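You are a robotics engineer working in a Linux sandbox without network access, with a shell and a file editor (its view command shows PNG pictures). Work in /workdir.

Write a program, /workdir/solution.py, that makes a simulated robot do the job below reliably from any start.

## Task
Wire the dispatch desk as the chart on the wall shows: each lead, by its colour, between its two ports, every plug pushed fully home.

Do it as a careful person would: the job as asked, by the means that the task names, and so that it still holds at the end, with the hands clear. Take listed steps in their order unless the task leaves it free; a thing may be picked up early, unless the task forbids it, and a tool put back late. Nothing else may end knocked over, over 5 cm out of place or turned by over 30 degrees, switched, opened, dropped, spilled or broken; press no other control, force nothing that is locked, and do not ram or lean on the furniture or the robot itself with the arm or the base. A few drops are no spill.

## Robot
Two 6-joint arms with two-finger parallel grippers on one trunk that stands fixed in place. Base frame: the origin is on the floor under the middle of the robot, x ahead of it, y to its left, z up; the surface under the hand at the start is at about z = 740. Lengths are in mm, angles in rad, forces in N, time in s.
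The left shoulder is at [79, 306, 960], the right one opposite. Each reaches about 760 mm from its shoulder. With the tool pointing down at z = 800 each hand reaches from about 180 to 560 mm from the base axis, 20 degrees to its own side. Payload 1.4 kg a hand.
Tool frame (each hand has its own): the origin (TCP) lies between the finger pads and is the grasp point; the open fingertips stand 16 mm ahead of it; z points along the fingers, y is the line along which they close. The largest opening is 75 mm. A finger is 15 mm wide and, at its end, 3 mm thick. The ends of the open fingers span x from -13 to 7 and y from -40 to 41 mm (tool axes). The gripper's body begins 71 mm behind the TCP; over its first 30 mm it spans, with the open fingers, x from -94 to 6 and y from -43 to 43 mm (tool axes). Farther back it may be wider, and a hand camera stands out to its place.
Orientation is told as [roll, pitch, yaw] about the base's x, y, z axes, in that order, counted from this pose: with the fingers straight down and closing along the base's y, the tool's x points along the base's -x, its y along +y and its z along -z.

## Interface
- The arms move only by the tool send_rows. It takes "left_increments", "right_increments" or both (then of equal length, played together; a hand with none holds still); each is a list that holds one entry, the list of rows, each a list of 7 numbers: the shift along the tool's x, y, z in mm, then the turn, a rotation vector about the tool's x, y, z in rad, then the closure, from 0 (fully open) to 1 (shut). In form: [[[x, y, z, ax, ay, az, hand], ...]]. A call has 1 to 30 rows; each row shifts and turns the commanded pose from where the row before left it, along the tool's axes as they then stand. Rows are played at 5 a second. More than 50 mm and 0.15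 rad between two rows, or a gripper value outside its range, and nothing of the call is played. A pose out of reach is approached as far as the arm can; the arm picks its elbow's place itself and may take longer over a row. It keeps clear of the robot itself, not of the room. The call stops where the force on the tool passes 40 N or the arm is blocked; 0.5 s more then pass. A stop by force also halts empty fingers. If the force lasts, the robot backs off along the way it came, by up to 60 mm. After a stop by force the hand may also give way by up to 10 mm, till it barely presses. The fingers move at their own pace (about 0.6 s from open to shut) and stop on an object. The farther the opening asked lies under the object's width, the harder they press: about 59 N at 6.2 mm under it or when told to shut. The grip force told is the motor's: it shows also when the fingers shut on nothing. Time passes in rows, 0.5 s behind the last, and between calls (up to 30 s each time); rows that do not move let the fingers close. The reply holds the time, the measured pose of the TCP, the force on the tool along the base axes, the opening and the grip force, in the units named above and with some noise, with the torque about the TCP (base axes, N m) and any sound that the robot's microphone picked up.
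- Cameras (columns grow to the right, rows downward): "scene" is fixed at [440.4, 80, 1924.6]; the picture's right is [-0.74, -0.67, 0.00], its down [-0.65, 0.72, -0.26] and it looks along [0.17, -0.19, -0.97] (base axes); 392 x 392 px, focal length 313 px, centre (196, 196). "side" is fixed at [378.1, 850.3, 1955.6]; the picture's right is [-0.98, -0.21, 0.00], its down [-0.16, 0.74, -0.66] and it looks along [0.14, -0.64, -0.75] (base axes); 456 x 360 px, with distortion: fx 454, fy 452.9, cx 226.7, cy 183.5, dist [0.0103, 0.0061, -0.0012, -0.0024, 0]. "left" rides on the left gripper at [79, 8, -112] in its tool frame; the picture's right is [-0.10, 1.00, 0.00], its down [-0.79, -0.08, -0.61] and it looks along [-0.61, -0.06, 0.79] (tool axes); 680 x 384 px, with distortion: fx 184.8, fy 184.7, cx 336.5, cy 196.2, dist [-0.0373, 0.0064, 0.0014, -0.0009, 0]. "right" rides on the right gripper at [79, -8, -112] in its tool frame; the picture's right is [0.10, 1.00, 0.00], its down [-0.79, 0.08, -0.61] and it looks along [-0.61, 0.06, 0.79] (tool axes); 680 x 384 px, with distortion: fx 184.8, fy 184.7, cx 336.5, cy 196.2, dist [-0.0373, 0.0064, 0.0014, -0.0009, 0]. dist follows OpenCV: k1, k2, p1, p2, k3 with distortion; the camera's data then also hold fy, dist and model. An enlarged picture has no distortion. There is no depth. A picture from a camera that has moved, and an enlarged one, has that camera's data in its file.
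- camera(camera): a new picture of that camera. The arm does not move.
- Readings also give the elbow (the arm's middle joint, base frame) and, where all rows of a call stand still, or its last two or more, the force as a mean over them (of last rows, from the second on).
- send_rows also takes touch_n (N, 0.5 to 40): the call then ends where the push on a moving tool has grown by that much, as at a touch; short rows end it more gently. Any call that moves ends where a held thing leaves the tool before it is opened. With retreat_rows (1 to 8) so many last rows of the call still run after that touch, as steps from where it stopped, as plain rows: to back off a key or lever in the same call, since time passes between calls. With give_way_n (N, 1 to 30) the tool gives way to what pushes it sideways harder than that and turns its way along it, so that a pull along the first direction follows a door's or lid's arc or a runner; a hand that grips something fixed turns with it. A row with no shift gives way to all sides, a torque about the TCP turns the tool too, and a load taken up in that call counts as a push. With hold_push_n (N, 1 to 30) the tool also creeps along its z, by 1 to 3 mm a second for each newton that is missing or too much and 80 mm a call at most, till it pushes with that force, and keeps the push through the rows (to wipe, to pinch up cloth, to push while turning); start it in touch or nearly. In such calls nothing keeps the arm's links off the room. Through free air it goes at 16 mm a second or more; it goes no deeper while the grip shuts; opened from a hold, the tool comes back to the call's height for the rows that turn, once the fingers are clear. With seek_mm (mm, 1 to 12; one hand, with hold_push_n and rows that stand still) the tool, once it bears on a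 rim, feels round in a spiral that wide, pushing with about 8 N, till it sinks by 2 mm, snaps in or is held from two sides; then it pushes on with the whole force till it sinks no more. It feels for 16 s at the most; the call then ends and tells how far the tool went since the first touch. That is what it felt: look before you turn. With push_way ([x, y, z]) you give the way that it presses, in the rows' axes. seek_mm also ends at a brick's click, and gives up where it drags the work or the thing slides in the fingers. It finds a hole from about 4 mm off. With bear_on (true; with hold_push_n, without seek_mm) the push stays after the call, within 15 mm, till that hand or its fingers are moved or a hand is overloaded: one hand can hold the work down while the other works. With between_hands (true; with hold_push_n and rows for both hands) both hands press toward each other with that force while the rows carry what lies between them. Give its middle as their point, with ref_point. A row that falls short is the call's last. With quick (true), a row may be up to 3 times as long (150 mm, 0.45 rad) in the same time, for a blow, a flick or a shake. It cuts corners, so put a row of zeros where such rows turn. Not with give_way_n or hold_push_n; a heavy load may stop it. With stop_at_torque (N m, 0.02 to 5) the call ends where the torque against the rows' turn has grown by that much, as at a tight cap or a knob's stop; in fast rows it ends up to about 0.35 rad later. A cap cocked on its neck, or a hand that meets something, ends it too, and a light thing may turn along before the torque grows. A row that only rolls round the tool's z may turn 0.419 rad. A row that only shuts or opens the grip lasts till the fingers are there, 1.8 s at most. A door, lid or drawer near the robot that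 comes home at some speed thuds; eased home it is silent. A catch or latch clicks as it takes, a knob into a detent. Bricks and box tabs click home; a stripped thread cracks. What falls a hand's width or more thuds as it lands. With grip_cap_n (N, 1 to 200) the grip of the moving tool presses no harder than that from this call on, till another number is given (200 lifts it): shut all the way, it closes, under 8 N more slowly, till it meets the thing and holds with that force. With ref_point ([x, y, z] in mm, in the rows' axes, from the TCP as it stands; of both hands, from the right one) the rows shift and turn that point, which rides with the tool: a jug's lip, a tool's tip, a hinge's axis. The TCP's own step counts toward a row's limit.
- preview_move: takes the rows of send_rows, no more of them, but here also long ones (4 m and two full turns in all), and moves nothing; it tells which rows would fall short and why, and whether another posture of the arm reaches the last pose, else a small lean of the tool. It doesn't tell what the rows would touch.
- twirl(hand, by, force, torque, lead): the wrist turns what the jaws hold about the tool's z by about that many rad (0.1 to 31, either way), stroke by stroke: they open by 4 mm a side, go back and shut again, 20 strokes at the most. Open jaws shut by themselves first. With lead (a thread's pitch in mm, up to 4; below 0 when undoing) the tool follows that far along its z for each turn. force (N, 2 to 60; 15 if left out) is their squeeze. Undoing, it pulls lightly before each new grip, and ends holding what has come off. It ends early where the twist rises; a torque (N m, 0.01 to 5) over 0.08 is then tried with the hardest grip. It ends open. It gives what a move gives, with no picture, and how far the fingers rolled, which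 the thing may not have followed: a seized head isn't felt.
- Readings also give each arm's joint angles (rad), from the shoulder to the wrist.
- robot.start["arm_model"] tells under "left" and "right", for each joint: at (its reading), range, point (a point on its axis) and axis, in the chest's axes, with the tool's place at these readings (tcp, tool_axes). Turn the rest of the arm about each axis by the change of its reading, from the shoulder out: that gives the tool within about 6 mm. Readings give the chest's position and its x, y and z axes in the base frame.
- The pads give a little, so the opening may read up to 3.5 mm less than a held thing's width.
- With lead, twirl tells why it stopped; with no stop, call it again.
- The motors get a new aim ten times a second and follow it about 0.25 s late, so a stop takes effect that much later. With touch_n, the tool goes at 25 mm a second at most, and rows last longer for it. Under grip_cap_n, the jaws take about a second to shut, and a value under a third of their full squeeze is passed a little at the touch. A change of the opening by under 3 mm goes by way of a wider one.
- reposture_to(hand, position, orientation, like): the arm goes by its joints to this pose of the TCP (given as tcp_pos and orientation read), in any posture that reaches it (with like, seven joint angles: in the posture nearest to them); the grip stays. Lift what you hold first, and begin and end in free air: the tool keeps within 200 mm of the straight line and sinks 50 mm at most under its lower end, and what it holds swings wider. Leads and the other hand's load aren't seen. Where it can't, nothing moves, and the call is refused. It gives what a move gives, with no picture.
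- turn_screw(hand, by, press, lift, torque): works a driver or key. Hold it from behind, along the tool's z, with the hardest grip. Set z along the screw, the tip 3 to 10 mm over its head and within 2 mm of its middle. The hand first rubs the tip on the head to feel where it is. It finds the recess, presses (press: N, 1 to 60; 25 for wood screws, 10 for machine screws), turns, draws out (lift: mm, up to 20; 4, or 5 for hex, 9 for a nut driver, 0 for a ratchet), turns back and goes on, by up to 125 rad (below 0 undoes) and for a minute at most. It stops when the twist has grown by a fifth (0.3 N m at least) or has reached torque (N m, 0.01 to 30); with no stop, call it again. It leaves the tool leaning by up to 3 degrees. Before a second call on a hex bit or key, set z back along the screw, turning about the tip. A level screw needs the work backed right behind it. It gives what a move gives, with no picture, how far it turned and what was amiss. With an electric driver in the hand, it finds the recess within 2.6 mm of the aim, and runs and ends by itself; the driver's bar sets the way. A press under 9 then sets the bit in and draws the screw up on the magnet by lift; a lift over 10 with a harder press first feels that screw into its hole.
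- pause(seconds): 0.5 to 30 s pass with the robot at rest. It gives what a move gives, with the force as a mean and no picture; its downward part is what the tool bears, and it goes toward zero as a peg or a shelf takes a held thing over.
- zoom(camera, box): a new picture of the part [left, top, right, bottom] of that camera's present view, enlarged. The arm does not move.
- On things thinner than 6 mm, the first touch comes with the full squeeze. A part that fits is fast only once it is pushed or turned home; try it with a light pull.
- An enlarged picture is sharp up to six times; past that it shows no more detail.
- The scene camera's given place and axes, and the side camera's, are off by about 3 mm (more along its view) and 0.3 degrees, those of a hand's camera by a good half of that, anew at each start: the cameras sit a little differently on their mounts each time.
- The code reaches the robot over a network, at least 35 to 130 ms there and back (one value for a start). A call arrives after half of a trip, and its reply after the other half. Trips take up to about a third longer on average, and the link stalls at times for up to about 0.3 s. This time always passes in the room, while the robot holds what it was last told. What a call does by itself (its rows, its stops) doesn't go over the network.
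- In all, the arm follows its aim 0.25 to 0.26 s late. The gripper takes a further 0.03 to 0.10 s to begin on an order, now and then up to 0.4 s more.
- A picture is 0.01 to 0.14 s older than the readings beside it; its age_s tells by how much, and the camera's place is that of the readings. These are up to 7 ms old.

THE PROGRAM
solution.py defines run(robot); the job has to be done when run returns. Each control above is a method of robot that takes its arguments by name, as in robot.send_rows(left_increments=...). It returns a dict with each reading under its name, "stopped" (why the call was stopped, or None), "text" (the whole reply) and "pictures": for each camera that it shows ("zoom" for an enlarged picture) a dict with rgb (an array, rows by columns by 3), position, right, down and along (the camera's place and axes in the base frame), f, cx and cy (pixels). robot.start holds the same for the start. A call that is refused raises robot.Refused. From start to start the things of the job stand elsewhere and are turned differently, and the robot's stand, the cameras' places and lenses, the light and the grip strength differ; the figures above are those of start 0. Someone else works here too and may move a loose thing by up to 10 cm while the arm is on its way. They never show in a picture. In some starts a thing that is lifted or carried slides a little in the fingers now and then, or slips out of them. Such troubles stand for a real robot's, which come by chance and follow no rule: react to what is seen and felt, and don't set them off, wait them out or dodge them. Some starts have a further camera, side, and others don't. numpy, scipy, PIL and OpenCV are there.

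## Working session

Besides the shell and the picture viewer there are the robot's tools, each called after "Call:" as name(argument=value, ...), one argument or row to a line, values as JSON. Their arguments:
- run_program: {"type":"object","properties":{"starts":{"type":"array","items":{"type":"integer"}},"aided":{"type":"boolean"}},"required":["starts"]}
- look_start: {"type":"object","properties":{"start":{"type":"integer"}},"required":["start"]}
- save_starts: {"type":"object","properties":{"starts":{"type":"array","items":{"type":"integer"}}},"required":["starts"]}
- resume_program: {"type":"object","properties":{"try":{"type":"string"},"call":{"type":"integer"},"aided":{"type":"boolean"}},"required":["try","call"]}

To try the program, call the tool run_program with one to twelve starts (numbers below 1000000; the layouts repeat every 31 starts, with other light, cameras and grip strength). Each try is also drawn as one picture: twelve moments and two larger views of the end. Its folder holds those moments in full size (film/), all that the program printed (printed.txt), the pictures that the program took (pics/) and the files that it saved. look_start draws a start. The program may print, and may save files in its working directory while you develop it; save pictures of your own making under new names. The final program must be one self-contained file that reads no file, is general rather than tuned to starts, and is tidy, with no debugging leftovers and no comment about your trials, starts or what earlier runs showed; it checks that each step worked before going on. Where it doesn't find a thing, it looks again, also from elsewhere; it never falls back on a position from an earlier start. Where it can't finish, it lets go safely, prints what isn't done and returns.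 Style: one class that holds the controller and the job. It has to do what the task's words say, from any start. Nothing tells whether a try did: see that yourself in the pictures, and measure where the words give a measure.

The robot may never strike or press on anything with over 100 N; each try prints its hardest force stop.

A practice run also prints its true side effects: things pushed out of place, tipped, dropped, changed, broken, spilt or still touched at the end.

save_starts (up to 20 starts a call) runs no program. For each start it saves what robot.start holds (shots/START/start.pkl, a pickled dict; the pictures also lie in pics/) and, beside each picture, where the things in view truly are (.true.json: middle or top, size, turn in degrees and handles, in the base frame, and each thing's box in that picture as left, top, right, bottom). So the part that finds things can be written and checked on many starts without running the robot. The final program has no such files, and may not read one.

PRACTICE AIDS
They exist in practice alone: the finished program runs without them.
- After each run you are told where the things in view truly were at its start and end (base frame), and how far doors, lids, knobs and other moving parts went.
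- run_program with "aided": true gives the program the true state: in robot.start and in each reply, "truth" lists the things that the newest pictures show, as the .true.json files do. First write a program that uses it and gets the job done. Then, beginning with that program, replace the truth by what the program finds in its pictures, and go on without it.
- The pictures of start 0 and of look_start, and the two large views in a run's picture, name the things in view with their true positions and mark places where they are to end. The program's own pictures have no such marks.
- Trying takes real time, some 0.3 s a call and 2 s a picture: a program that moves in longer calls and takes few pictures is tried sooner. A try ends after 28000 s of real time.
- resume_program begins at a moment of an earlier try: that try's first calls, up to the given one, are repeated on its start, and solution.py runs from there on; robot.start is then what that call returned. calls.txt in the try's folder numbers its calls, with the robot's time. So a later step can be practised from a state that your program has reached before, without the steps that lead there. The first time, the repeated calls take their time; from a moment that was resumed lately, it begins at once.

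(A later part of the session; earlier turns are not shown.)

```bash
cd /workdir && cat src/a_geom.py src/b_faces.py
```

```text
"""Wires the dispatch desk: finds each plug, carries it to its port and pushes it home."""

import re
from functools import lru_cache
from itertools import product
from types import SimpleNamespace as Record

import cv2
import numpy as np
from scipy import ndimage
from scipy.spatial.transform import Rotation

DESK = 740.0
HANDS = ("left", "right")
UP = np.array([0.0, 0.0, 1.0])
TOOL_DOWN = np.diag([-1.0, 1.0, -1.0])


# ------------------------------------------------------------------------------ poses and cameras

def pose(rotation=None, place=(0, 0, 0)):
    """A rigid pose as a 4 x 4 matrix."""
    result = np.eye(4)
    if rotation is not None:
        result[:3, :3] = rotation
    result[:3, 3] = place
    return result


def inverse(frame):
    return pose(frame[:3, :3].T, -frame[:3, :3].T @ frame[:3, 3])


def apply(frame, points):
    return np.asarray(points, float) @ frame[:3, :3].T + frame[:3, 3]


def turn(vector):
    return cv2.Rodrigues(np.asarray(vector, float))[0]


def turn_vector(rotation):
    return Rotation.from_matrix(rotation).as_rotvec()


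def about(axis, degrees):
    return turn(np.eye(3)["xyz".index(axis)] * np.radians(degrees))


def wrap(degrees):
    return (degrees + 180.0) % 360.0 - 180.0


def heading(frame):
    """The direction of a frame's x axis seen from above, in degrees."""
    return np.degrees(np.arctan2(frame[1, 0], frame[0, 0]))


def flat(x, y, yaw, z=DESK):
    return pose(about("z", yaw), (x, y, z))


def shifted(frame, shift):
    return pose(frame[:3, :3], frame[:3, 3] + shift)


def nudged(frame, twist):
    """The frame shifted and turned about its own origin, both along the outer axes."""
    return pose(turn(twist[3:]) @ frame[:3, :3], frame[:3, 3] + twist[:3])


def twist_between(start, goal):
    return np.r_[goal[:3, 3] - start[:3, 3], turn_vector(goal[:3, :3] @ start[:3, :3].T)]


def spread(millimetres, degrees):
    """Standard deviations of a twist."""
    return np.r_[np.ones(3) * millimetres, np.ones(3) * np.radians(degrees)]


def camera_pose(picture):
    axes = np.column_stack([picture["right"], picture["down"], picture["along"]])
    return pose(Rotation.from_matrix(axes).as_matrix(), picture["position"])


def project(picture, points):
    """Pixel coordinates (array indices) of points given in the camera's frame."""
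    depth = np.maximum(points[..., 2], 1.0)
    x, y = points[..., 0] / depth, points[..., 1] / depth
    if "dist" in picture:
        k1, k2, p1, p2, k3 = picture["dist"]
        r2 = np.minimum(x * x + y * y, 9.0)
        gain = 1 + r2 * (k1 + r2 * (k2 + r2 * k3))
        x, y = (x * gain + 2 * p1 * x * y + p2 * (r2 + 2 * x * x),
                y * gain + p1 * (r2 + 2 * y * y) + 2 * p2 * x * y)
    return np.stack([picture["cx"] - 0.5 + picture["f"] * x,
                     picture["cy"] - 0.5 + picture.get("fy", picture["f"]) * y], -1)


def in_picture(picture, pixels, margin=1.0):
    rows, columns = picture["rgb"].shape[:2]
    return ((pixels >= margin) & (pixels <= np.array([columns, rows]) - 1 - margin)).all(-1)


def sample(image, pixels, interpolation=cv2.INTER_LINEAR):
    """The image's values at a two-dimensional array of pixel coordinates."""
    pixels = np.clip(pixels, -9, 9999).astype(np.float32)
    return cv2.remap(image, pixels[..., 0], pixels[..., 1], interpolation,
                     borderMode=cv2.BORDER_REPLICATE)


def blur(image, sigma):
    return cv2.GaussianBlur(image, (0, 0), sigma)


def solve(residual, start, steps, rounds=6, robust=0):
    """Gauss-Newton; the first `robust` residuals count less where they are large.

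    Returns the solution and its information matrix.
    """
    x = np.array(start, float)
    for _ in range(rounds):
        error = residual(x)
        slopes = np.column_stack([(residual(x + step) - error) / step.sum()
                                  for step in np.diag(steps)])
        weight = np.ones(len(error))
        weight[:robust] = 1 / (1 + (error[:robust] / 2) ** 2)
        information = slopes.T @ (weight[:, None] * slopes)
        x -= np.linalg.solve(information, slopes.T @ (weight * error))
    return x, information


# ----------------------------------------------------------------------------- the devices' fronts
# A device's frame lies on the desk under the middle of its front, with x pointing into the device.
# A port is (label, distance to the right of the middle, kind of plug). Greys are those of the
# front, its lettering and its vents.

DEVICES = {
    "printer": Record(size=(180, 125, 136), level=40.0, vents=14, vent_from=-47.0,
                      greys=(222, 35, 150), ports=(("USB", -31.0, "usb_c"), ("24 V", 29.0, "barrel"))),
    "power": Record(size=(110, 140, 78), level=40.0, vents=16, vent_from=-52.5,
                    greys=(118, 210, 78), ports=(("24 V", -46.0, "barrel"), ("12 V", -1.0, "barrel"),
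                                                 ("NET", 44.0, "net"))),
    "computer": Record(size=(150, 180, 72), level=40.0, vents=0, vent_from=0.0,
                       greys=(50, 210, 50), ports=(("NET", -65.5, "net"), ("12 V", -22.5, "barrel"),
                                                   ("USB 1", 20.5, "usb_a"), ("USB 2", 63.5, "usb_a"))),
    "scale": Record(size=(160, 126, 79), level=40.0, vents=14, vent_from=-45.0,
                    greys=(85, 210, 55), ports=(("USB", -1.0, "usb_c"),)),
}
HOLES = {"usb_a": (13.3, 5.5), "usb_c": (9.6, 3.6), "net": (12.8, 9.0), "barrel": (6.5, 6.5)}
LABEL_WIDTHS = {"USB": 27.3, "24 V": 27.7, "12 V": 27.3, "NET": 27.2, "USB 1": 33.9, "USB 2": 33.7}
LABEL_RISE, VENT_DROP, VENT_PITCH = 17.8, 27.0, 7.0
GLYPHS = {  # the advance and the outlines of each letter, in hundredths of the type size
    " ": (27.8,),
    "U": (72.2, "66,67 53,67 53,21 47,12 41,9 30,10 24,16 22,24 22,67 9,67 9,19 12,11 18,4 33,-1 "
                "45,0 56,4 62,10 67,23"),
    "S": (66.7, "20,66 13,62 8,56 7,47 9,40 18,33 43,26 48,21 48,16 44,11 38,9 24,10 15,18 5,17 "
                "5,13 12,4 20,1 38,-1 49,2 54,5 60,12 61,22 58,29 49,36 24,43 21,46 20,51 25,57 "
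                "36,58 43,55 47,50 58,51 58,56 53,63 46,66 32,68"),
    "B": (72.2, "6,67 6,0 44,0 52,2 59,6 64,16 64,25 59,31 52,36 60,44 61,53 58,60 53,64 45,67",
          "19,30 46,29 51,24 51,17 48,12 42,10 19,10", "19,56 41,56 46,53 47,46 45,42 40,40 19,40"),
    "N": (72.2, "5,68 5,0 17,0 17,51 46,0 63,0 63,68 51,68 51,17 22,68"),
    "E": (66.7, "5,68 5,0 61,0 61,10 19,10 19,29 56,29 56,40 19,40 19,58 59,58 59,68"),
    "T": (61.1, "1,68 1,57 23,57 23,0 37,0 37,57 59,57 59,68"),
    "V": (66.7, "-1,67 24,0 38,0 62,67 48,67 31,14 14,67"),
    "1": (55.6, "23,67 7,56 7,46 23,55 23,9 6,9 6,0 52,0 52,9 37,9 37,67"),
    "2": (55.6, "14,65 6,58 4,49 16,48 20,56 29,58 34,54 36,47 31,40 7,16 3,9 3,0 50,0 50,10 "
                "19,10 23,16 47,39 50,49 47,59 41,65 34,68 21,68"),
    "4": (55.6, "31,67 2,25 2,14 32,14 32,0 45,0 45,14 54,14 54,23 45,23 45,67", "32,53 32,23 12,23"),
}
SHEET = (-110.0, 85.0, 220, 100)  # left, top, width and height of a front's drawing


def label_outlines(text):
    """For each letter of a label its outlines in mm, the label being centred on the origin."""
    letters, pen = [], 0.0
    for letter in text:
        advance, *outlines = GLYPHS[letter]
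        if outlines:
            letters.append([np.array([point.split(",") for point in outline.split()], float)
                            + (pen, -33.5) for outline in outlines])
        pen += advance
    left, right = letters[0][0][:, 0].min(), letters[-1][0][:, 0].max()
    size = LABEL_WIDTHS[text] / (right - left)
    return [[(outline - ((left + right) / 2, 0)) * size for outline in letter] for letter in letters]


def box_outline(x, z, width, height):
    return np.array([[-1, -1], [1, -1], [1, 1], [-1, 1]]) * (width / 2, height / 2) + (x, z)


@lru_cache(maxsize=None)
def front_drawing(name, density):
    """A grey drawing of a device's front, and its marks as rows (right, up, half sizes)."""
    device, fine = DEVICES[name], 12
    ground, ink, vent = device.greys
    sheet = np.full((SHEET[3] * fine, SHEET[2] * fine), ground, np.uint8)
    marks = []

    def draw(outlines, grey):
        cv2.fillPoly(sheet, [np.int32(np.round(((outline - SHEET[:2]) * (fine, -fine) - 0.5) * 16))
                             for outline in outlines], grey, shift=4)

    def mark(outline, margin):
        low, high = outline.min(0), outline.max(0)
        marks.append([*(low + high) / 2, *((high - low) / 2 + margin)])

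    angles = np.linspace(0, 2 * np.pi, 33)
    circle = np.column_stack([np.cos(angles), np.sin(angles)]) / 2
    for label, x, kind in device.ports:
        for letter in label_outlines(label):
            letter = [outline + (x, device.level + LABEL_RISE) for outline in letter]
            draw(letter, ink)
            mark(letter[0], 1.2)
        for rim, grey in ((1.3, 180), (0.0, 50)):
            size = np.add(HOLES[kind], rim)
            hole = (circle * size + (x, device.level) if kind == "barrel"
                    else box_outline(x, device.level, *size))
            draw([hole], grey)
        mark(hole, 2.2)
    for index in range(device.vents):
        slot = box_outline(device.vent_from + VENT_PITCH * index, device.level - VENT_DROP, 3.1, 10.1)
        draw([slot], vent)
        mark(slot, 2.0)
    size = (round(SHEET[2] * density), round(SHEET[3] * density))
    return cv2.resize(sheet.astype(np.float32), size, interpolation=cv2.INTER_AREA), np.array(marks)


def on_front(right, up):
    """Points of a front in the device's frame."""
    return np.stack([np.zeros_like(right), -right, up], -1)


def front_view(picture, device_in_camera, density, margins=(0, 0)):
    """The picture laid flat on a device's front, to match its drawing, and where that is valid."""
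    across, down = ((np.arange(round((size + 2 * margin) * density)) + 0.5) / density - margin
                    for size, margin in zip(SHEET[2:], margins))
    pixels = project(picture, apply(device_in_camera,
                                    on_front(*np.meshgrid(SHEET[0] + across, SHEET[1] - down))))
    grey = picture["rgb"] @ np.full(3, 1 / 3, np.float32)
    return sample(grey, pixels, cv2.INTER_CUBIC), in_picture(picture, pixels)


def pixel_size(picture, device_in_camera):
    """How many mm of a front one pixel covers, across and up."""
    pixels = project(picture, apply(device_in_camera, [[0, 0, 40], [0, 1, 40], [0, 0, 41]]))
    return 1 / np.maximum(np.linalg.norm(pixels[1:] - pixels[0], axis=1), 1e-3)


def detail(image):
    return np.tanh((blur(image, 1.0) - blur(image, 3.0)) / 8)


@lru_cache(maxsize=None)
def front_pattern(name):
    """The marked part of a front's drawing: its corner, its detail and how much each pixel counts."""
    drawing, marks = front_drawing(name, 1)
    left, bottom = np.int32(((marks[:, :2] - marks[:, 2:]).min(0) - 3 - SHEET[:2]) * (1, -1))
    right, top = np.int32(((marks[:, :2] + marks[:, 2:]).max(0) + 2 - SHEET[:2]) * (1, -1))
    weight = np.ones_like(drawing)
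    weight[int(SHEET[1] - DEVICES[name].level + VENT_DROP / 3):] = 0.15
    return left, top, detail(drawing)[top:bottom, left:right], weight[top:bottom, left:right]


def find_fronts(picture, names, planes, reach):
    """Slides fronts across and up by `reach` mm in each plane (a device's pose in the camera).

    Returns the best score and pose of each.
    """
    best = {name: (-1.0, planes[0]) for name in names}
    for plane in planes:
        seen, valid = front_view(picture, plane, 1, reach)
        seen = detail(seen) * valid
        for name in names:
            left, top, wanted, weight = front_pattern(name)
            window = seen[top:, left:][:len(wanted) + 2 * reach[1], :wanted.shape[1] + 2 * reach[0]]
            energy = cv2.matchTemplate(window ** 2, weight, cv2.TM_CCORR) + (weight * wanted ** 2).sum()
            scores = 2 * cv2.matchTemplate(window, weight * wanted, cv2.TM_CCORR) / energy
            _, score, _, (column, row) = cv2.minMaxLoc(scores)
            if score > best[name][0]:
                best[name] = (score, plane @ pose(None, (0, reach[0] - column, reach[1] - row)))
    return best


def peak_offset(before, at, after):
    return 0.5 * (before - after) / np.minimum(before - 2 * at + after, -1e-9)


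def match_marks(picture, name, device_in_camera, reach=3.0):
    """Finds a front's marks near where a pose puts them.

    Returns their places in the device's frame, their pixels and the pixels' uncertainty.
    """
    coarse = pixel_size(picture, device_in_camera)
    density = 4 if coarse.min() < 0.5 else 2
    drawing, marks = front_drawing(name, density)
    seen, valid = front_view(picture, device_in_camera, density)
    soft = np.hypot(np.minimum(coarse, 3.0) * density * 0.8, 0.8)
    drawing, seen = cv2.GaussianBlur(drawing, (0, 0), soft[0], sigmaY=soft[1]), blur(seen, 0.8)
    span = int(np.ceil(reach * density))
    found = []
    for right, up, half_width, half_height in marks:
        left, stop = np.int32((right - SHEET[0] + np.array([-1, 1]) * half_width) * density + 0.5)
        top, bottom = np.int32((SHEET[1] - up + np.array([-1, 1]) * half_height) * density + 0.5)
        if not valid[top:bottom, left:stop].all():
            continue
        patch = drawing[top:bottom, left:stop]
        window = seen[top - span:bottom + span, left - span:stop + span]
        scores = cv2.matchTemplate(window, patch, cv2.TM_CCOEFF_NORMED)
        _, score, _, (column, row) = cv2.minMaxLoc(scores)
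        contrast = window[row:row + patch.shape[0], column:column + patch.shape[1]].std() / patch.std()
        if score > 0.85 and contrast > 0.25 and 0 < column < 2 * span and 0 < row < 2 * span:
            across = column - span + peak_offset(*scores[row, column - 1:column + 2])
            down = row - span + peak_offset(*scores[row - 1:row + 2, column])
            found.append([right, up, right + across / density, up - down / density, score])
    found = np.reshape(found, (-1, 5))
    pixels = project(picture, apply(device_in_camera, on_front(found[:, 2], found[:, 3])))
    doubt = np.hypot(0.15, 0.07 / coarse.mean()) * (1 + 12 * (1 - found[:, 4]))
    return on_front(found[:, 0], found[:, 1]), pixels, doubt


def front_marks(picture, name, device_in_camera):
    """The marks of a front that lies near a guess, matched again as its fitted pose improves."""
    def residual(twist):
        seen = project(picture, apply(nudged(device_in_camera, twist), places))
        return np.r_[((seen - pixels) / doubt[:, None]).ravel(), twist / spread(6, 2)]

    for reach in (3.0, 3.0, 1.5):
        places, pixels, doubt = match_marks(picture, name, device_in_camera, reach)
        if len(places) < 2:
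            break
        twist = solve(residual, np.zeros(6), spread(0.01, 0.01), 8, 2 * len(places))[0]
        device_in_camera = nudged(device_in_camera, twist)
    return Record(places=places, pixels=pixels, doubt=doubt, pose=device_in_camera,
                  distinct=(places[:, 2] > DEVICES[name].level - VENT_DROP).sum())
```

```bash
cd /workdir && cat src/c_arm.py src/d_plugs.py
```

```text
# ---------------------------------------------------------------------------------------- the arm
# Joint angles here: base yaw, three pitches counted from straight up, wrist yaw, wrist roll.

STIFFNESS = np.array([80.0, 80.0, 80.0, 10.0, 10.0, 10.0]) * 1000  # N mm per rad
FRICTION = np.array([4.0, 8.0, 8.0, 7.0, 7.0, 6.0]) / 1000  # rad that a joint trails its aim
MID_POSTURE = np.array([0.0, 0.5, 1.7, 0.4, 0.0, 0.0])


def build_arm(model, chest):
    """Link lengths and joint limits from the robot's description of an arm."""
    joints = [0, 1, 3, 4, 5, 6]
    points, axes = np.array(model["point"])[joints] + chest, np.array(model["axis"])[joints]
    tool = pose(Rotation.from_matrix(np.array(model["tool_axes"]).T).as_matrix(),
                np.add(model["tcp"], chest))
    wrist = points[5] + axes[5] * ((points[4] - points[5]) @ axes[5])
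    base = np.r_[points[0, :2], points[1, 2]]
    chain = np.array([base, points[1], points[2], points[3], wrist])
    arm = Record(base=base, links=np.linalg.norm(np.diff(chain, axis=0), axis=1),
                 wrist=apply(inverse(tool), wrist))
    angles = joint_angles(arm, tool)
    signs = np.sign((arm_chain(arm, angles)[1] * axes).sum(1))
    room = np.array(model["range"])[joints] - np.array(model["at"])[joints, None]
    arm.limits = angles[:, None] + np.sort(room * signs[:, None], axis=1)
    return arm


def arm_chain(arm, angles):
    """The tool's pose, the joints' axes and a point on each axis."""
    frame, place = turn(UP * angles[0]), arm.base
    axes, points = [UP], [place]
    place = place + frame[:, 0] * arm.links[0]
    for angle, length in zip(angles[1:4], arm.links[1:]):
        axes.append(frame[:, 1])
        points.append(place)
        frame = frame @ turn((0, angle, 0))
        place = place + frame[:, 2] * length
    axes.append(frame[:, 0])
    frame = frame @ turn((angles[4], 0, 0)) @ turn((0, 0, angles[5]))
    return (pose(frame, place - frame @ arm.wrist), np.array(axes + [frame[:, 2]]),
            np.array(points + [place, place]))


def joint_angles(arm, tool):
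    """Inverse kinematics with the elbow up; out of reach, the elbow comes out straight."""
    wrist = apply(tool, arm.wrist) - arm.base
    yaw = np.arctan2(wrist[1], wrist[0])
    local = turn(-UP * yaw) @ tool[:3, :3]
    pitch = np.arctan2(local[0, 2], local[2, 2]) % (2 * np.pi)
    offset, upper, fore, short = arm.links
    out = np.hypot(*wrist[:2]) - offset - short * np.sin(pitch)
    up = wrist[2] - short * np.cos(pitch)
    elbow = np.arccos(np.clip((out ** 2 + up ** 2 - upper ** 2 - fore ** 2) / (2 * upper * fore), -1, 1))
    shoulder = np.arctan2(out, up) - np.arctan2(fore * np.sin(elbow), upper + fore * np.cos(elbow))
    return np.array([yaw, shoulder, elbow, pitch - shoulder - elbow,
                     -np.arcsin(np.clip(local[1, 2], -1, 1)), np.arctan2(local[1, 0], local[1, 1])])


def joint_torques(arm, angles, force, point=(0, 0, 0)):
    """The torques (N mm) with which a point of the tool exerts a force."""
    tool, axes, points = arm_chain(arm, angles)
    return np.cross(axes, apply(tool, point) - points) @ force


def joint_errors(arm, angles, errors):
    """How far the joints stand from their readings: by offset, by gain and by the arm's weight."""
    tool, axes, points = arm_chain(arm, angles)
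    masses = ((points[1:3].mean(0), 1.2, 2), (points[2:4].mean(0), 0.9, 3), (points[4], 0.5, 4),
              (apply(tool, (-40, 0, -110)), 1.0, 6))
    load = np.zeros(6)
    for place, mass, carriers in masses:
        lever = (place - points[:carriers]) * mass * 9.81e-3
        load[:carriers] += lever[:, 0] * axes[:carriers, 1] - lever[:, 1] * axes[:carriers, 0]
    return errors[:6] + errors[6:12] * (angles - MID_POSTURE) + errors[12:18] * load


def joint_room(arm, angles):
    """How far (rad) a posture is from the nearest joint limit or a stretched elbow."""
    return min((angles - arm.limits[:, 0]).min(), (arm.limits[:, 1] - angles).min(), (angles[2] - 0.3) / 2)


def leaning(place, yaw, lean):
    """A pose of the tool with the fingers pointing down and `lean` degrees ahead."""
    return pose(about("z", yaw) @ about("y", -lean) @ TOOL_DOWN, place)


def corners(*ranges):
    return np.stack(np.meshgrid(*ranges), -1).reshape(-1, 3).astype(float)


FINGERTIP = np.array([[7.0, 0.0, 16.7], [-6.0, 0.0, 16.7]])
BEAM = (np.eye(4), (-200, -435, 0), (172, 435, 876))  # where the robot keeps its hands out


@lru_cache(maxsize=None)
def hand_shape(opening):
    """Points on the fingers, the gripper's body, the wrist and the camera, in the tool's frame."""
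    fingers = [corners((7, -6 - 0.9 * back), np.array([-1, 1]) * (opening / 2 + 3 + 0.28 * back), 16.7 - back)
               for back in (0, 12, 25, 45, 65, 87)]
    return np.vstack(fingers + [corners((-94, -44, 6), (-47, 0, 47), (-71, -117)),
                                corners((-80, -8), (-36, 36), (-160, -205)),
                                corners((35, 65, 88), (-20, 20), (-102, -138))])


def clearance(points, boxes):
    """The least distance from any of the points to any box, given as (frame, low, high)."""
    least = np.inf
    for frame, low, high in boxes:
        local = apply(inverse(frame), points)
        beyond = np.maximum(low - local, local - high)
        least = min(least, (np.linalg.norm(np.maximum(beyond, 0), axis=1)
                            + np.minimum(beyond.max(1), 0)).min())
    return least


# -------------------------------------------------------------------------------------- the plugs
# A plug's frame lies in the middle of its shoulder, with x pointing out through its metal tip.

PLUGS = {"usb_a": Record(width=17.0, height=10.0, tip=(9.0, 12.0, 4.5)),
         "usb_c": Record(width=14.0, height=10.0, tip=(6.5, 8.3, 2.6)),
         "net": Record(width=14.0, height=12.0, tip=(13.0, 11.7, 8.0)),
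         "barrel": Record(width=12.0, height=12.0, tip=(9.5, 5.5, 5.5))}
BODY, TAIL = 28.0, 38.0  # from the shoulder to the end of the body, and to the start of the cable
DESK_COLOUR = np.array([0.93, 0.855, 0.735], np.float32)  # with a white plug as 1


def ramp(values, zero, one):
    return np.clip((values - zero) / (one - zero), 0, 1)


def desk_colour(rgb):
    """The colour of the bare desk in a picture that shows much of it."""
    pixels = rgb[::3, ::3].reshape(-1, 3).astype(np.float32) + 1
    tints = np.log(pixels[:, ::2] / pixels[:, 1:2])
    likely = pixels[:, 1] > 0.6 * np.percentile(pixels[:, 1], 85)
    middle = np.log(DESK_COLOUR[::2] / DESK_COLOUR[1]) - (0.0, 0.05)
    for radius in (0.25, 0.12, 0.08, 0.06):
        near = likely & (np.linalg.norm(tints - middle, axis=1) < radius)
        if near.sum() < 50:
            return None
        middle = np.median(tints[near], axis=0)
    return np.median(pixels[near], axis=0)


def likeness(balanced, colour):
    """How much each pixel looks like a lead of this colour, from 0 to 1."""
    red, green, blue = np.moveaxis(balanced, -1, 0)
    if colour == "red":
        return ramp((red - np.maximum(green, blue)) / (red + 0.08), 0.3, 0.5)
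    if colour == "green":
        return ramp((green - np.maximum(red, blue)) / (green + 0.08), 0.08, 0.28)
    if colour == "yellow":
        return (ramp((green - blue) / (green + 0.08), 0.33, 0.53)
                * ramp(red / (green + 0.01), 0.8, 1.0) * ramp(green / (red + 0.01), 0.5, 0.65))
    if colour == "white":
        return (ramp(np.abs(red - blue + 0.01) / (red + 0.05), 0.16, 0.08) * ramp(green, 0.35, 0.55)
                * ramp(np.abs(2 * green - red - blue) / (green + 0.05), 0.3, 0.2))
    return ramp(balanced.max(-1), 0.5, 0.26)


@lru_cache(maxsize=None)
def plug_parts(kind):
    """Points whose convex hulls are a plug's body, its strain relief, its tip and its cable's start."""
    def section(x, width, height, round_):
        angles = np.linspace(0, 2 * np.pi, 40, endpoint=False)
        outline = (np.column_stack([np.cos(angles), np.sin(angles)]) * (width / 2, height / 2)
                   if round_ else box_outline(0, 0, width, height))
        return np.column_stack([np.full(len(outline), x), outline])

    plug, round_, edge = PLUGS[kind], kind == "barrel", 1.2
    body = []
    for angle in np.radians([0, 30, 60, 90]):
        along, inset = edge * (1 - np.cos(angle)), 2 * edge * (1 - np.sin(angle))
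        body += [section(x, plug.width - inset, plug.height - inset, round_)
                 for x in (-along, along - BODY)]
    if not round_:
        ball = np.array([turn(UP * yaw) @ (np.cos(pitch), 0, np.sin(pitch))
                         for yaw in np.radians(range(0, 360, 30))
                         for pitch in np.radians(range(-90, 91, 30))])
        corners = np.vstack([section(x, plug.width - 2 * edge, plug.height - 2 * edge, False)
                             for x in (-edge, edge - BODY)])
        body = [corner + edge * ball for corner in corners]
    return (np.vstack(body),
            np.vstack([section(-BODY, 7.6, 7.6, True), section(-TAIL, 5.6, 5.6, True)]),
            np.vstack([section(x, *plug.tip[1:], round_) for x in (0, plug.tip[0] - 1)]),
            np.vstack([section(-TAIL, 4.5, 4.5, True), section(-TAIL - 14, 8, 8, True)]))


def plug_outline(picture, kind, plug_in_camera, spacing=1.0):
    """Points of a plug on its outline as seen, with their outward normals in the picture."""
    parts = plug_parts(kind)
    flats = [project(picture, apply(plug_in_camera, part)).astype(np.float32) for part in parts]
    hulls = [cv2.convexHull(pixels, returnPoints=False)[:, 0] for pixels in flats]
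    scale = picture["f"] / max(plug_in_camera[2, 3], 30.0)
    hiding = (0, 1, 3) if inverse(plug_in_camera)[0, 3] < 0 else (0, 1, 2, 3)
    places, normals = [], []
    for index in (0, 1):
        ring = np.r_[hulls[index], hulls[index][0]]
        sides = np.diff(flats[index][ring], axis=0)
        lengths = np.linalg.norm(sides, axis=1) + 1e-6
        run = np.r_[0, np.cumsum(lengths)]
        at = np.arange(0, run[-1], max(spacing * scale, run[-1] / 200))
        side = np.searchsorted(run, at, "right") - 1
        points = np.column_stack([np.interp(at, run, values) for values in parts[index][ring].T])
        free = [all(cv2.pointPolygonTest(flats[other][hulls[other]], tuple(pixel), True) < -0.2 * scale
                    for other in hiding if other != index)
                for pixel in project(picture, apply(plug_in_camera, points))]
        places.append(points[free])
        normals.append((sides[side, ::-1] * (1, -1) / lengths[side, None])[free])
    return np.vstack(places), np.vstack(normals), scale


def prepared(picture, camera, colour, desk):
    """What the plug finders need of a picture, for one colour."""
    balanced = blur(picture["rgb"].astype(np.float32), 0.6) * (DESK_COLOUR / desk)
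    return Record(picture=picture, camera=camera, balanced=balanced, like=likeness(balanced, colour))


def seen_at(view, image, points):
    """One of a view's images at a two-dimensional array of points; zero where they are out of sight."""
    local = apply(inverse(view.camera), points)
    pixels = project(view.picture, local)
    values = sample(image, pixels)
    values[~in_picture(view.picture, pixels) | (local[..., 2] < 40)] = 0
    return values


def grid(*ranges):
    """All shifts within (reach, step) along x, y and z."""
    return corners(*[np.arange(-int(reach / step), int(reach / step) + 1) * step for reach, step in ranges])


def search_plug(view, kind, guesses, shifts, count=1):
    """Tries each guess of a plug's pose with all shifts; returns the best as (score, pose).

    The score tells how much more the colour shows within the outline than around it.
    """
    results = []
    for guess in guesses:
        local = inverse(view.camera) @ guess
        places, normals, scale = plug_outline(view.picture, kind, local, 2.0)
        pixels = project(view.picture, apply(local, places) + (shifts @ view.camera[:3, :3])[:, None])
        scores = np.mean([sample(view.like, pixels - step * normals)
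                          - sample(view.like, pixels + step * normals)
                          for step in (max(0.7 * scale, 1.2), max(1.8 * scale, 2.0))], axis=(0, 2))
        results.append((scores.max(), shifted(guess, shifts[scores.argmax()])))
    return sorted(results, key=lambda result: -result[0])[:count]


def outline_edges(view, kind, plug, reach, held):
    """Finds the edges within `reach` mm of a plug's outline, but not where fingers hide it."""
    local = inverse(view.camera) @ plug
    places, normals, scale = plug_outline(view.picture, kind, local)
    pixels = project(view.picture, apply(local, places))
    step = max(0.5, 0.08 * scale)
    gap, span = int(round(max(1.5, 0.45 * scale) / step)), int(max(2.0, reach * scale) / step)
    across = np.arange(-span - gap, span + gap + 1) * step
    lines = [pixels[:, None] + across[:, None] * normals[:, None]
             + part * scale * (normals[:, ::-1] * (1, -1))[:, None] for part in (-0.3, 0, 0.3)]
    shades = np.mean([sample(view.balanced, line) for line in lines], axis=0)
    likes = np.mean([sample(view.like, line) for line in lines], axis=0)
    dim, light = np.sqrt(shades + 0.02) * 1.5, shades ** 2
    strength, slope = (np.linalg.norm(ndimage.gaussian_filter1d(values, 1.3, axis=1, order=1), axis=2)[:, gap:-gap]
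                       for values in (dim, light))
    border = likes[:, :-2 * gap] * (1.25 - likes[:, 2 * gap:])
    rows, best = np.arange(len(places)), (strength * border)[:, 1:-1].argmax(1) + 1
    for _ in range(3):
        best = np.clip(best + np.argmax([slope[rows, best + k] for k in (-1, 0, 1)], axis=0) - 1,
                       1, 2 * span - 1)
    offset = best - span + np.clip(peak_offset(*[slope[rows, best + k] for k in (-1, 0, 1)]), -1, 1)
    contrast = np.linalg.norm(dim[rows, best] - dim[rows, best + 2 * gap], axis=1) + 1e-6
    doubt = np.hypot(0.3, 0.08 * scale) * (1 + 0.05 / contrast) / np.sqrt(border[rows, best] + 1e-3)
    wanted = in_picture(view.picture, pixels, 3)
    if held:
        rays = inverse(local)[:3, 3] - places
        beside = places[:, 1] - rays[:, 1] * (places[:, 0] + BODY) / rays[:, 0]
        wanted &= ((places[:, 0] < 2.5 - BODY)
                   | (np.maximum(np.abs(places[:, 1]), np.abs(beside)) < PLUGS[kind].width / 2 - 1.5))
    good = wanted & (border[rows, best] > 0.14) & (contrast > 0.05)
    return Record(places=places[good], normals=normals[good], doubt=doubt[good], wanted=places[wanted],
                  pixels=(pixels + normals * (offset * step)[:, None])[good])


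def fit_plug(view, kind, start, prior, deviations, held=False):
    """Fits a plug's pose to its edges; `deviations` bound it around `prior`, in the plug's axes.

    The fit's quality is the share of the outline that lies on edges, the front end counting more.
    """
    def placed(twist):
        return prior @ middle @ pose(turn(twist[3:]), twist[:3]) @ inverse(middle)

    def misfit(twist):
        seen = project(view.picture, apply(inverse(view.camera) @ placed(twist), edges.places))
        return ((seen - edges.pixels) * edges.normals).sum(1) / edges.doubt

    middle = pose(None, (-BODY / 2, 0, 0))
    twist = twist_between(np.eye(4), inverse(prior @ middle) @ start @ middle)
    for reach in (2.0, 1.2, 0.7):
        edges = outline_edges(view, kind, placed(twist), reach, held)
        if len(edges.places) < 12:
            return Record(kind=kind, pose=start, quality=0.0)
        twist = solve(lambda x: np.r_[misfit(x), x / deviations], twist, spread(0.01, 0.01), 5,
                      len(edges.places))[0]
    agreed = edges.places[np.abs(misfit(twist)) < 2.5]
    front = (agreed[:, 0] > -2).sum() / max((edges.wanted[:, 0] > -2).sum(), 3)
    return Record(kind=kind, pose=placed(twist),
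                  quality=0.75 * len(agreed) / len(edges.wanted) + 0.25 * front
                  - 0.004 * np.sum((twist / deviations) ** 2))


def turned(middle, yaw, pitch=0.0, roll=0.0):
    """The pose of a plug by the middle of its body; a pitch above zero dips the tip."""
    return pose(about("z", yaw) @ about("y", pitch) @ about("x", roll), middle) @ pose(None, (BODY / 2, 0, 0))


def lying(kind, place, yaw, pitch=0.0, roll=0.0):
    """The pose of a plug that rests on the desk with the middle of its body over a place."""
    plug = turned((*place[:2], DESK), yaw, pitch, roll)
    return shifted(plug, UP * (DESK - apply(plug, np.vstack(plug_parts(kind)[:3]))[:, 2].min()))


def middle_of(plug):
    return apply(plug, (-BODY / 2, 0, 0))


def attitude(plug):
    """A plug's yaw, pitch and roll in degrees; both ways up count as the same."""
    yaw, pitch, roll = Rotation.from_matrix(plug[:3, :3]).as_euler("ZYX", degrees=True)
    return yaw, pitch, wrap(2 * roll) / 2


def desk_points(low, high):
    """A millimetre grid at the height of a lying plug's middle, indexed by x and y."""
    x, y = np.meshgrid(np.arange(low[0], high[0]), np.arange(low[1], high[1]), indexing="ij")
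    return np.stack([x, y, np.full(x.shape, DESK + 5.5)], -1)


def outline_score(view, kind, plug):
    return search_plug(view, kind, [plug], np.zeros((1, 3)))[0][0]


def fit_lying(view, kind, guesses, shifts, count=3):
    """The best fit of a lying plug near some guesses; its merit is 1 where all of it shows."""
    rays = np.array([[(-TAIL - run * np.cos(bend), run * np.sin(bend), -1) for run in (3, 7, 11, 15)]
                     for bend in np.linspace(-0.5, 0.5, 9)])
    best = Record(kind=kind, pose=guesses[0], merit=0.0)
    for score, guess in search_plug(view, kind, guesses, shifts, count):
        if score > 0.25:
            fit = fit_plug(view, kind, guess, guess, spread([6, 6, 3], [6, 4, 10]))
            level = turned(middle_of(fit.pose), *attitude(fit.pose)[:2])
            fit.merit = (0.45 * outline_score(view, kind, fit.pose) + 0.35 * fit.quality
                         + 0.2 * seen_at(view, view.like, apply(level, rays)).mean(1).max())
            best = max(best, fit, key=lambda each: each.merit)
    return best


def fit_tilted(view, level_fit):
    """The better of a level fit and the best fit of that plug tipped or rolled."""
    if not 0 < level_fit.merit < 0.96:
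        return level_fit
    kind, middle = level_fit.kind, middle_of(level_fit.pose)
    rolls = (0,) if kind == "barrel" else (0, 22, -22, 45, -45, 68, -68, 90)
    guesses = [lying(kind, middle, heading(level_fit.pose) + yaw, pitch, roll)
               for yaw, pitch, roll in product((-6, 0, 6), (-8, 0, 9, 18), rolls)]
    fit = fit_lying(view, kind, guesses, grid((14, 1.0), (14, 1.0), (0, 1)), 6)
    return fit if fit.merit > level_fit.merit + 0.02 else level_fit


def find_lying(view, kind, points, allowed):
    """The plugs of a view's colour that lie on the allowed part of a grid of desk points."""
    thick = blur(seen_at(view, view.like, points) * allowed, 3.5)
    blobs = blur(thick, 2) - blur(thick, 12)
    peaks = np.argwhere((blobs == ndimage.maximum_filter(blobs, 17)) & (blobs > 0.2) & (thick > 0.52))
    fits = [fit_lying(view, kind, [lying(kind, points[tuple(peak)], yaw) for yaw in range(0, 360, 12)],
                      grid((10, 1.25), (10, 1.25), (0, 1)))
            for peak in sorted(peaks, key=lambda at: -blobs[tuple(at)])[:6]]
    return [fit for fit in fits if fit.merit > 0.58]


def find_cable(like, points):
    """Places along the thin lines in a map of one colour, with the lines' directions in degrees."""
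    xx, xy, yy = (ndimage.gaussian_filter(like, 2.5, order) for order in ((2, 0), (1, 1), (0, 2)))
    ridge = np.hypot(xx - yy, 2 * xy) - xx - yy
    on = (ridge > 0.08) & (ridge > 0.93 * ndimage.maximum_filter(ridge, 5)) & (blur(like, 4) < 0.5)
    return points[on], np.degrees(np.arctan2(2 * xy, xx - yy)[on] / 2)


def same_plug(one, other):
    along, across = np.abs(about("z", -heading(one)) @ (middle_of(other) - middle_of(one)))[:2]
    return along < 24 and across < 9


def grasp_on(height, yaw, lean, at):
    """The tool's pose on a plug: fingertips level with its underside, `at` mm behind the shoulder."""
    tool = leaning((0, 0, 0), yaw, lean)
    tips = apply(tool, FINGERTIP)
    touch = np.average(tips, axis=0, weights=np.exp(-tips[:, 2] / 5))
    return shifted(tool, (-at - touch[0], 0, -height / 2 - tips[:, 2].min()))
```

```bash
cd /workdir && cat src/m_core.py
```

```text
# ------------------------------------------------------------------------ the controller and the job

CHART = {"green": (("printer", "USB"), ("computer", "USB 1")),
         "red": (("printer", "24 V"), ("power", "24 V")),
         "black": (("power", "12 V"), ("computer", "12 V")),
         "yellow": (("power", "NET"), ("computer", "NET")),
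         "white": (("computer", "USB 2"), ("scale", "USB"))}
LEAN = 40.0  # degrees by which the fingers lean ahead, to stay clear of a front while plugging
GRIP_AT = 19.0  # mm behind its shoulder at which a plug is gripped for that
HOVER = 45.0  # mm above a grasp from where the hand takes a last look
PAD_GIVE = 1.1  # mm by which the opening reads less than a held plug's width
FLEX = 0.3  # mm by which the readings run ahead of the plug for each newton of push

ARM_DOUBT = np.radians([2.5] * 6 + [0.8] * 6 + [0.05, 0.1, 0.15, 0.3, 0.3, 0.3])
ARM_SAG = np.radians([0, 0.2, 0.25, 0.35, 0.2, 0])
MOUNT_DOUBT = spread(1.8, 0.2)
SLACK_DOUBT = spread(1.0, 0.3)
DEVICE_DOUBT = np.array([60.0, 60.0, 15.0])


class DeskWiring:
    """The controller and the job.

    One Kalman filter holds what the hand cameras tell: each arm's joint errors, each camera's
    seat on its hand, the slack left over at the present pose, and where the devices stand.
    A step that does not work out raises RuntimeError, and the job goes on from a new look.
    """

    def __init__(self, robot):
        self.robot = robot
        self.readings = robot.start
        self.heard = set()
        self.state, self.doubt = np.zeros(0), np.zeros((0, 0))
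        self.hands = [self.add_hand(name) for name in HANDS]
        self.devices = {name: self.add_unknowns(np.zeros(3), DEVICE_DOUBT) for name in DEVICES}
        self.known, self.sought = set(), set(DEVICES)
        self.ports = [Record(colour=colour, device=device, label=label, across=across, kind=kind,
                             filled=False, inspected=False, plug_seen=None, rolls=0)
                      for colour, ends in CHART.items() for device, wanted in ends
                      for label, across, kind in DEVICES[device].ports if label == wanted]
        self.desk = None
        self.desk_colours = {}
        self.setbacks = dict.fromkeys(CHART, 0)
        self.failed_grasps = []
        self.in_doubt = []

    # ---- the filter

    def add_unknowns(self, values, deviations):
        part = np.arange(len(values)) + len(self.state)
        self.state = np.r_[self.state, values]
        self.doubt = np.pad(self.doubt, (0, len(values)))
        self.doubt[part, part] = np.square(deviations)
        return part

    def add_hand(self, name):
        start = self.robot.start
        hand = Record(name=name, side=1 if name == "left" else -1, lens=start["pictures"][name],
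                      arm=build_arm(start["arm_model"][name], np.array(start["chest position"])),
                      errors=self.add_unknowns(np.r_[np.zeros(12), ARM_SAG], ARM_DOUBT),
                      mount=self.add_unknowns(np.zeros(6), MOUNT_DOUBT),
                      slack=self.add_unknowns(np.zeros(6), SLACK_DOUBT),
                      opening=40.0, plug=None, parked=False)
        hand.aim = self.read_tool(hand)
        hand.camera = inverse(hand.aim) @ camera_pose(hand.lens)
        return hand

    def read_tool(self, hand):
        rotation = Rotation.from_euler("xyz", self.readings[f"{hand.name}_orientation"]).as_matrix()
        return pose(rotation @ TOOL_DOWN, self.readings[f"{hand.name}_tcp_pos"])

    def read_angles(self, hand):
        return joint_angles(hand.arm, self.read_tool(hand))

    def tool(self, hand, state=None):
        """Where the tool truly is."""
        state = self.state if state is None else state
        angles = self.read_angles(hand)
        angles = angles + joint_errors(hand.arm, angles, state[hand.errors])
        return nudged(arm_chain(hand.arm, angles)[0], state[hand.slack])

    def angles_for(self, hand, tool):
        """The joint readings at which the tool truly has this pose."""
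        true = joint_angles(hand.arm, nudged(tool, -self.state[hand.slack]))
        angles = true
        for _ in range(3):
            angles = true - joint_errors(hand.arm, angles, self.state[hand.errors])
        return angles

    def camera_on_tool(self, hand, state=None):
        return nudged(hand.camera, (self.state if state is None else state)[hand.mount])

    def camera(self, hand, state=None):
        return self.tool(hand, state) @ self.camera_on_tool(hand, state)

    def device(self, name, state=None):
        return flat(*(self.state if state is None else state)[self.devices[name]])

    def revised(self, parts, residual):
        """The filter's state and doubt after a measurement whose residual depends on some parts."""
        used = np.concatenate(parts)
        root = np.linalg.cholesky(self.doubt[np.ix_(used, used)])
        gain = np.linalg.solve(root, self.doubt[used]).T
        count = len(residual(self.state))
        step, information = solve(lambda x: np.r_[residual(self.state + gain @ x), x],
                                  np.zeros(len(used)), np.full(len(used), 1e-3), 3)
        step, information = solve(lambda x: np.r_[residual(self.state + gain @ x), x],
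                                  step, np.full(len(used), 1e-3), 3, count)
        shrink = np.eye(len(used)) - np.linalg.inv(information)
        return self.state + gain @ step, self.doubt - gain @ shrink @ gain.T, step @ step

    def loosen(self, part, deviations):
        self.doubt[part, part] += np.square(deviations)

    def age_slack(self, hand, moved):
        """The slack known at one pose tells less the farther the hand has gone."""
        keep = np.exp(-(np.linalg.norm(moved / spread(150, 40)) + 0.01))
        self.state[hand.slack] *= keep
        self.doubt[hand.slack] *= keep
        self.doubt[:, hand.slack] *= keep
        self.loosen(hand.slack, SLACK_DOUBT * np.sqrt(1 - keep ** 2))

    # ---- sounds and pictures

    def listen(self, reply):
        self.heard.update(re.findall(r"\b(snap|pop)\b", reply["text"]))
        return reply

    def enlarged(self, name, pixel, factor):
        size = np.array(self.robot.start["pictures"][name]["rgb"].shape[1::-1])
        half = size / np.clip(factor, 1.2, 6.0) / 2
        middle = np.clip(pixel, half, size - half)
        box = [int(round(edge)) for edge in (*(middle - half), *(middle + half))]
        return self.listen(self.robot.zoom(camera=name, box=box))["pictures"]["zoom"]

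    def close_view(self, hand, point, width):
        """An enlarged picture that shows about `width` mm around a point."""
        local = apply(inverse(self.camera(hand)), point)
        factor = hand.lens["rgb"].shape[1] * local[2] / (hand.lens["f"] * width)
        return self.enlarged(hand.name, project(hand.lens, local), factor)

    def view(self, name, picture, camera, colour):
        """A picture prepared for finding one colour, with the desk as the measure of its light."""
        desk = desk_colour(picture["rgb"])
        if desk is not None:
            self.desk_colours[name] = desk
        return prepared(picture, camera, colour, self.desk_colours.get(name, DESK_COLOUR * 200))

    def absorb(self, hand, picture, name, marks):
        """Updates the filter from a front's marks, unless it cannot explain them."""
        def residual(state):
            seen = apply(inverse(self.camera(hand, state)) @ self.device(name, state), marks.places)
            return ((project(picture, seen) - marks.pixels) / marks.doubt[:, None]).ravel()

        state, doubt, surprise = self.revised([hand.errors, hand.mount, hand.slack,
                                               self.devices[name]], residual)
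        if surprise > 45 or np.median(np.abs(residual(state))) > 1.6:
            return False
        self.state, self.doubt = state, doubt
        return True

    def discover(self, hand, picture, names):
        """Looks for the fronts of these devices anywhere in a picture; returns those found."""
        camera = self.camera(hand)
        planes = [inverse(camera) @ flat(camera[0, 3] + distance, camera[1, 3], yaw)
                  for distance in np.geomspace(150, 440, 21) for yaw in range(-25, 26, 5)]
        found = []
        for name, (score, guess) in find_fronts(picture, names, planes, (260, 50)).items():
            marks = front_marks(picture, name, guess)
            if score > 0.42 and marks.distinct >= 4:
                seen, part = self.camera(hand) @ marks.pose, self.devices[name]
                before = self.state.copy(), self.doubt.copy()
                self.state[part] = *seen[:2, 3], heading(seen)
                self.doubt[part] = self.doubt[:, part] = 0
                self.loosen(part, DEVICE_DOUBT)
                if self.absorb(hand, picture, name, marks):
                    found.append(name)
                else:
                    self.state, self.doubt = before
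        self.known.update(found)
        self.sought.difference_update(found)
        return found

    def track(self, hand, picture, fresh=None):
        """Updates the filter from the known fronts in a picture; returns those that it showed.

        The front named as `fresh` has just been measured, so that its vents alone will do.
        """
        shown = []
        for name in sorted(self.known, key=lambda name: np.linalg.norm(
                self.device(name)[:3, 3] - self.tool(hand)[:3, 3])):
            guess = inverse(self.camera(hand)) @ self.device(name)
            places = apply(guess, on_front(*front_drawing(name, 1)[1][:, :2].T))
            if (inverse(guess)[0, 3] > -30 or pixel_size(picture, guess).max() > 2.0
                    or (in_picture(picture, project(picture, places)) & (places[:, 2] > 40)).sum() < 3):
                continue
            marks = front_marks(picture, name, guess)
            sure = name == fresh and len(marks.places) >= 6
            if marks.distinct < 4 and not sure:
                guess = find_fronts(picture, [name], [guess], (25, 25))[name][1]
                marks = max(marks, front_marks(picture, name, guess), key=lambda found: found.distinct)
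            if (sure or marks.distinct >= 3) and self.absorb(hand, picture, name, marks):
                shown.append(name)
        return shown

    # ---- motion

    def play(self, hand, postures):
        """Sends a hand through commanded postures; returns whether all were played."""
        hand.parked = False
        for first in range(0, len(postures), 30):
            rows = []
            for angles in postures[first:first + 30]:
                step = inverse(hand.aim) @ arm_chain(hand.arm, angles)[0]
                shift, spin = step[:3, 3].round(1), turn_vector(step[:3, :3]).round(3)
                rows.append([*map(float, shift), *map(float, spin), float(1 - hand.opening / 75)])
                hand.aim = hand.aim @ pose(turn(spin), shift)
            before = self.read_tool(hand)
            self.readings = self.listen(self.robot.send_rows(**{f"{hand.name}_increments": [rows]}))
            self.age_slack(hand, twist_between(before, self.read_tool(hand)))
            if self.readings["stopped"] or "out of reach" in self.readings["text"]:
                hand.aim = self.read_tool(hand)
                return False
        return True

    def ramp_to(self, hand, start, goal, pace):
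        """Postures from one to another, the tool going `pace` mm a row at most."""
        twist = twist_between(arm_chain(hand.arm, start)[0], arm_chain(hand.arm, goal)[0])
        count = int(max(np.linalg.norm(twist[:3]) / pace,
                        np.linalg.norm(twist[3:]) / min(0.13, pace / 150))) + 1
        return list(np.linspace(start, goal, count + 1)[1:])

    def command(self, hand, angles, pace=8.0):
        return self.play(hand, self.ramp_to(hand, joint_angles(hand.arm, hand.aim), angles, pace) + [angles])

    def tension(self, hand):
        return joint_angles(hand.arm, hand.aim) - self.read_angles(hand)

    def steer(self, hand, goal, pace=8.0):
        """A short step to a true pose, keeping the tension that carries the joints' friction."""
        played = self.command(hand, self.angles_for(hand, goal) + self.tension(hand), pace)
        self.check_hold(hand)
        if not played:
            raise RuntimeError(f"the {hand.name} arm was stopped")

    def grip(self, hand, opening):
        """Sets the fingers and returns the opening that they came to."""
        hand.opening = opening
        self.play(hand, [joint_angles(hand.arm, hand.aim)] * 4)
        return self.readings[f"{hand.name}_opening"]

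    def port_pose(self, port):
        """The pose of a plug that is home in this port."""
        return self.device(port.device) @ pose(None, (0, -port.across, DEVICES[port.device].level))

    def obstacles(self):
        """The devices and the plugs in them, as boxes."""
        boxes = []
        for name in sorted(self.known):
            depth, width, height = DEVICES[name].size
            boxes.append((self.device(name), (0, -width / 2, 0), (depth, width / 2, height)))
        return boxes + [(self.port_pose(port), (-TAIL - 2, -9, -6), (0, 9, 6))
                        for port in self.ports if port.filled]

    def room(self, hand, tool):
        """How far (rad) the arm is from its limits with the tool at this pose; 100 mm count as 1."""
        room = joint_room(hand.arm, joint_angles(hand.arm, tool))
        if room < -0.14:
            return room
        angles = self.angles_for(hand, tool)
        return min(joint_room(hand.arm, angles),
                   clearance(apply(arm_chain(hand.arm, angles)[0], hand_shape(16)), [BEAM]) / 100)

    def path(self, hand, stops):
        """Postures along straight lines between true poses, the wrist turning as its joints allow."""
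        low, high = hand.arm.limits.T + [[0.02], [-0.02]]
        low[2] = 0.3
        ends = [np.clip(self.angles_for(hand, stop), low, high) for stop in stops]
        postures = []
        for first, last in zip(ends, ends[1:]):
            start, goal = (arm_chain(hand.arm, angles)[0][:3, 3] for angles in (first, last))
            count = int(max(np.linalg.norm(goal - start) / 24, np.abs(last - first).max() / 0.1)) + 1
            for part in np.arange(1, count + 1) / count:
                rotation = arm_chain(hand.arm, first + (last - first) * part)[0][:3, :3]
                postures.append(np.clip(joint_angles(hand.arm, pose(rotation, start + (goal - start) * part)),
                                        low, high))
        return postures

    def free_space(self, hand, postures):
        """The hand's least distance from any obstacle over some postures."""
        def swept(all_angles):
            return np.vstack([apply(arm_chain(hand.arm, angles)[0], shape) for angles in all_angles])

        shape = hand_shape(round(max(hand.opening, 16)))
        if hand.plug:
            shape = np.vstack([shape, apply(self.held(hand), corners((13, -TAIL), (-8, 8), -6))])
        true = [angles + joint_errors(hand.arm, angles, self.state[hand.errors]) for angles in postures]
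        return min(clearance(swept(true), self.obstacles()), 3 * clearance(swept(postures), [BEAM]))

    def travel(self, hand, goal, lowest=80.0):
        """Takes the tool to a true pose, `lowest` mm over the desk or as much higher as it must."""
        start = self.tool(hand)
        needed = min(15.0, self.free_space(hand, [self.read_angles(hand), self.angles_for(hand, goal)]) - 3)
        routes = []
        for height in DESK + lowest + np.array([0, 35, 80, 135, 190]):
            over = [shifted(end, UP * max(0, height - end[2, 3])) for end in (start, goal)]
            route = self.path(hand, [start, *over, goal])
            routes.append((self.free_space(hand, route), route))
            if routes[-1][0] >= needed:
                break
        postures = [joint_angles(hand.arm, hand.aim)]
        for angles in max(routes, key=lambda each: round(each[0]))[1]:
            if np.abs(angles - postures[-1]).max() > 0.004:
                postures += self.ramp_to(hand, postures[-1], angles, 30.0 if hand.plug else 45.0)
        played = self.play(hand, postures[1:] + postures[-1:])
        miss = twist_between(hand.aim, self.read_tool(hand))
        if not played or np.linalg.norm(miss[:3]) > 25:
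            hand.aim = self.read_tool(hand)
            self.check_hold(hand)
            raise RuntimeError(f"the {hand.name} arm did not get where it was sent")
        hand.aim = nudged(hand.aim, 0.25 * miss)
        self.check_hold(hand)

    def park(self):
        """Takes both hands out of the view from above."""
        for hand in self.hands:
            if not hand.parked:
                self.travel(hand, leaning((235, 470 * hand.side, 1000), 40 * hand.side, 0))
                hand.parked = True

    def held(self, hand):
        """The held plug's pose in the tool's frame."""
        return self.camera_on_tool(hand) @ hand.plug.in_camera

    def check_hold(self, hand):
        if hand.plug and self.readings[f"{hand.name}_opening"] < hand.plug.least_opening:
            colour, hand.plug = hand.plug.colour, None
            raise RuntimeError(f"the {colour} plug slipped out of the fingers")
```

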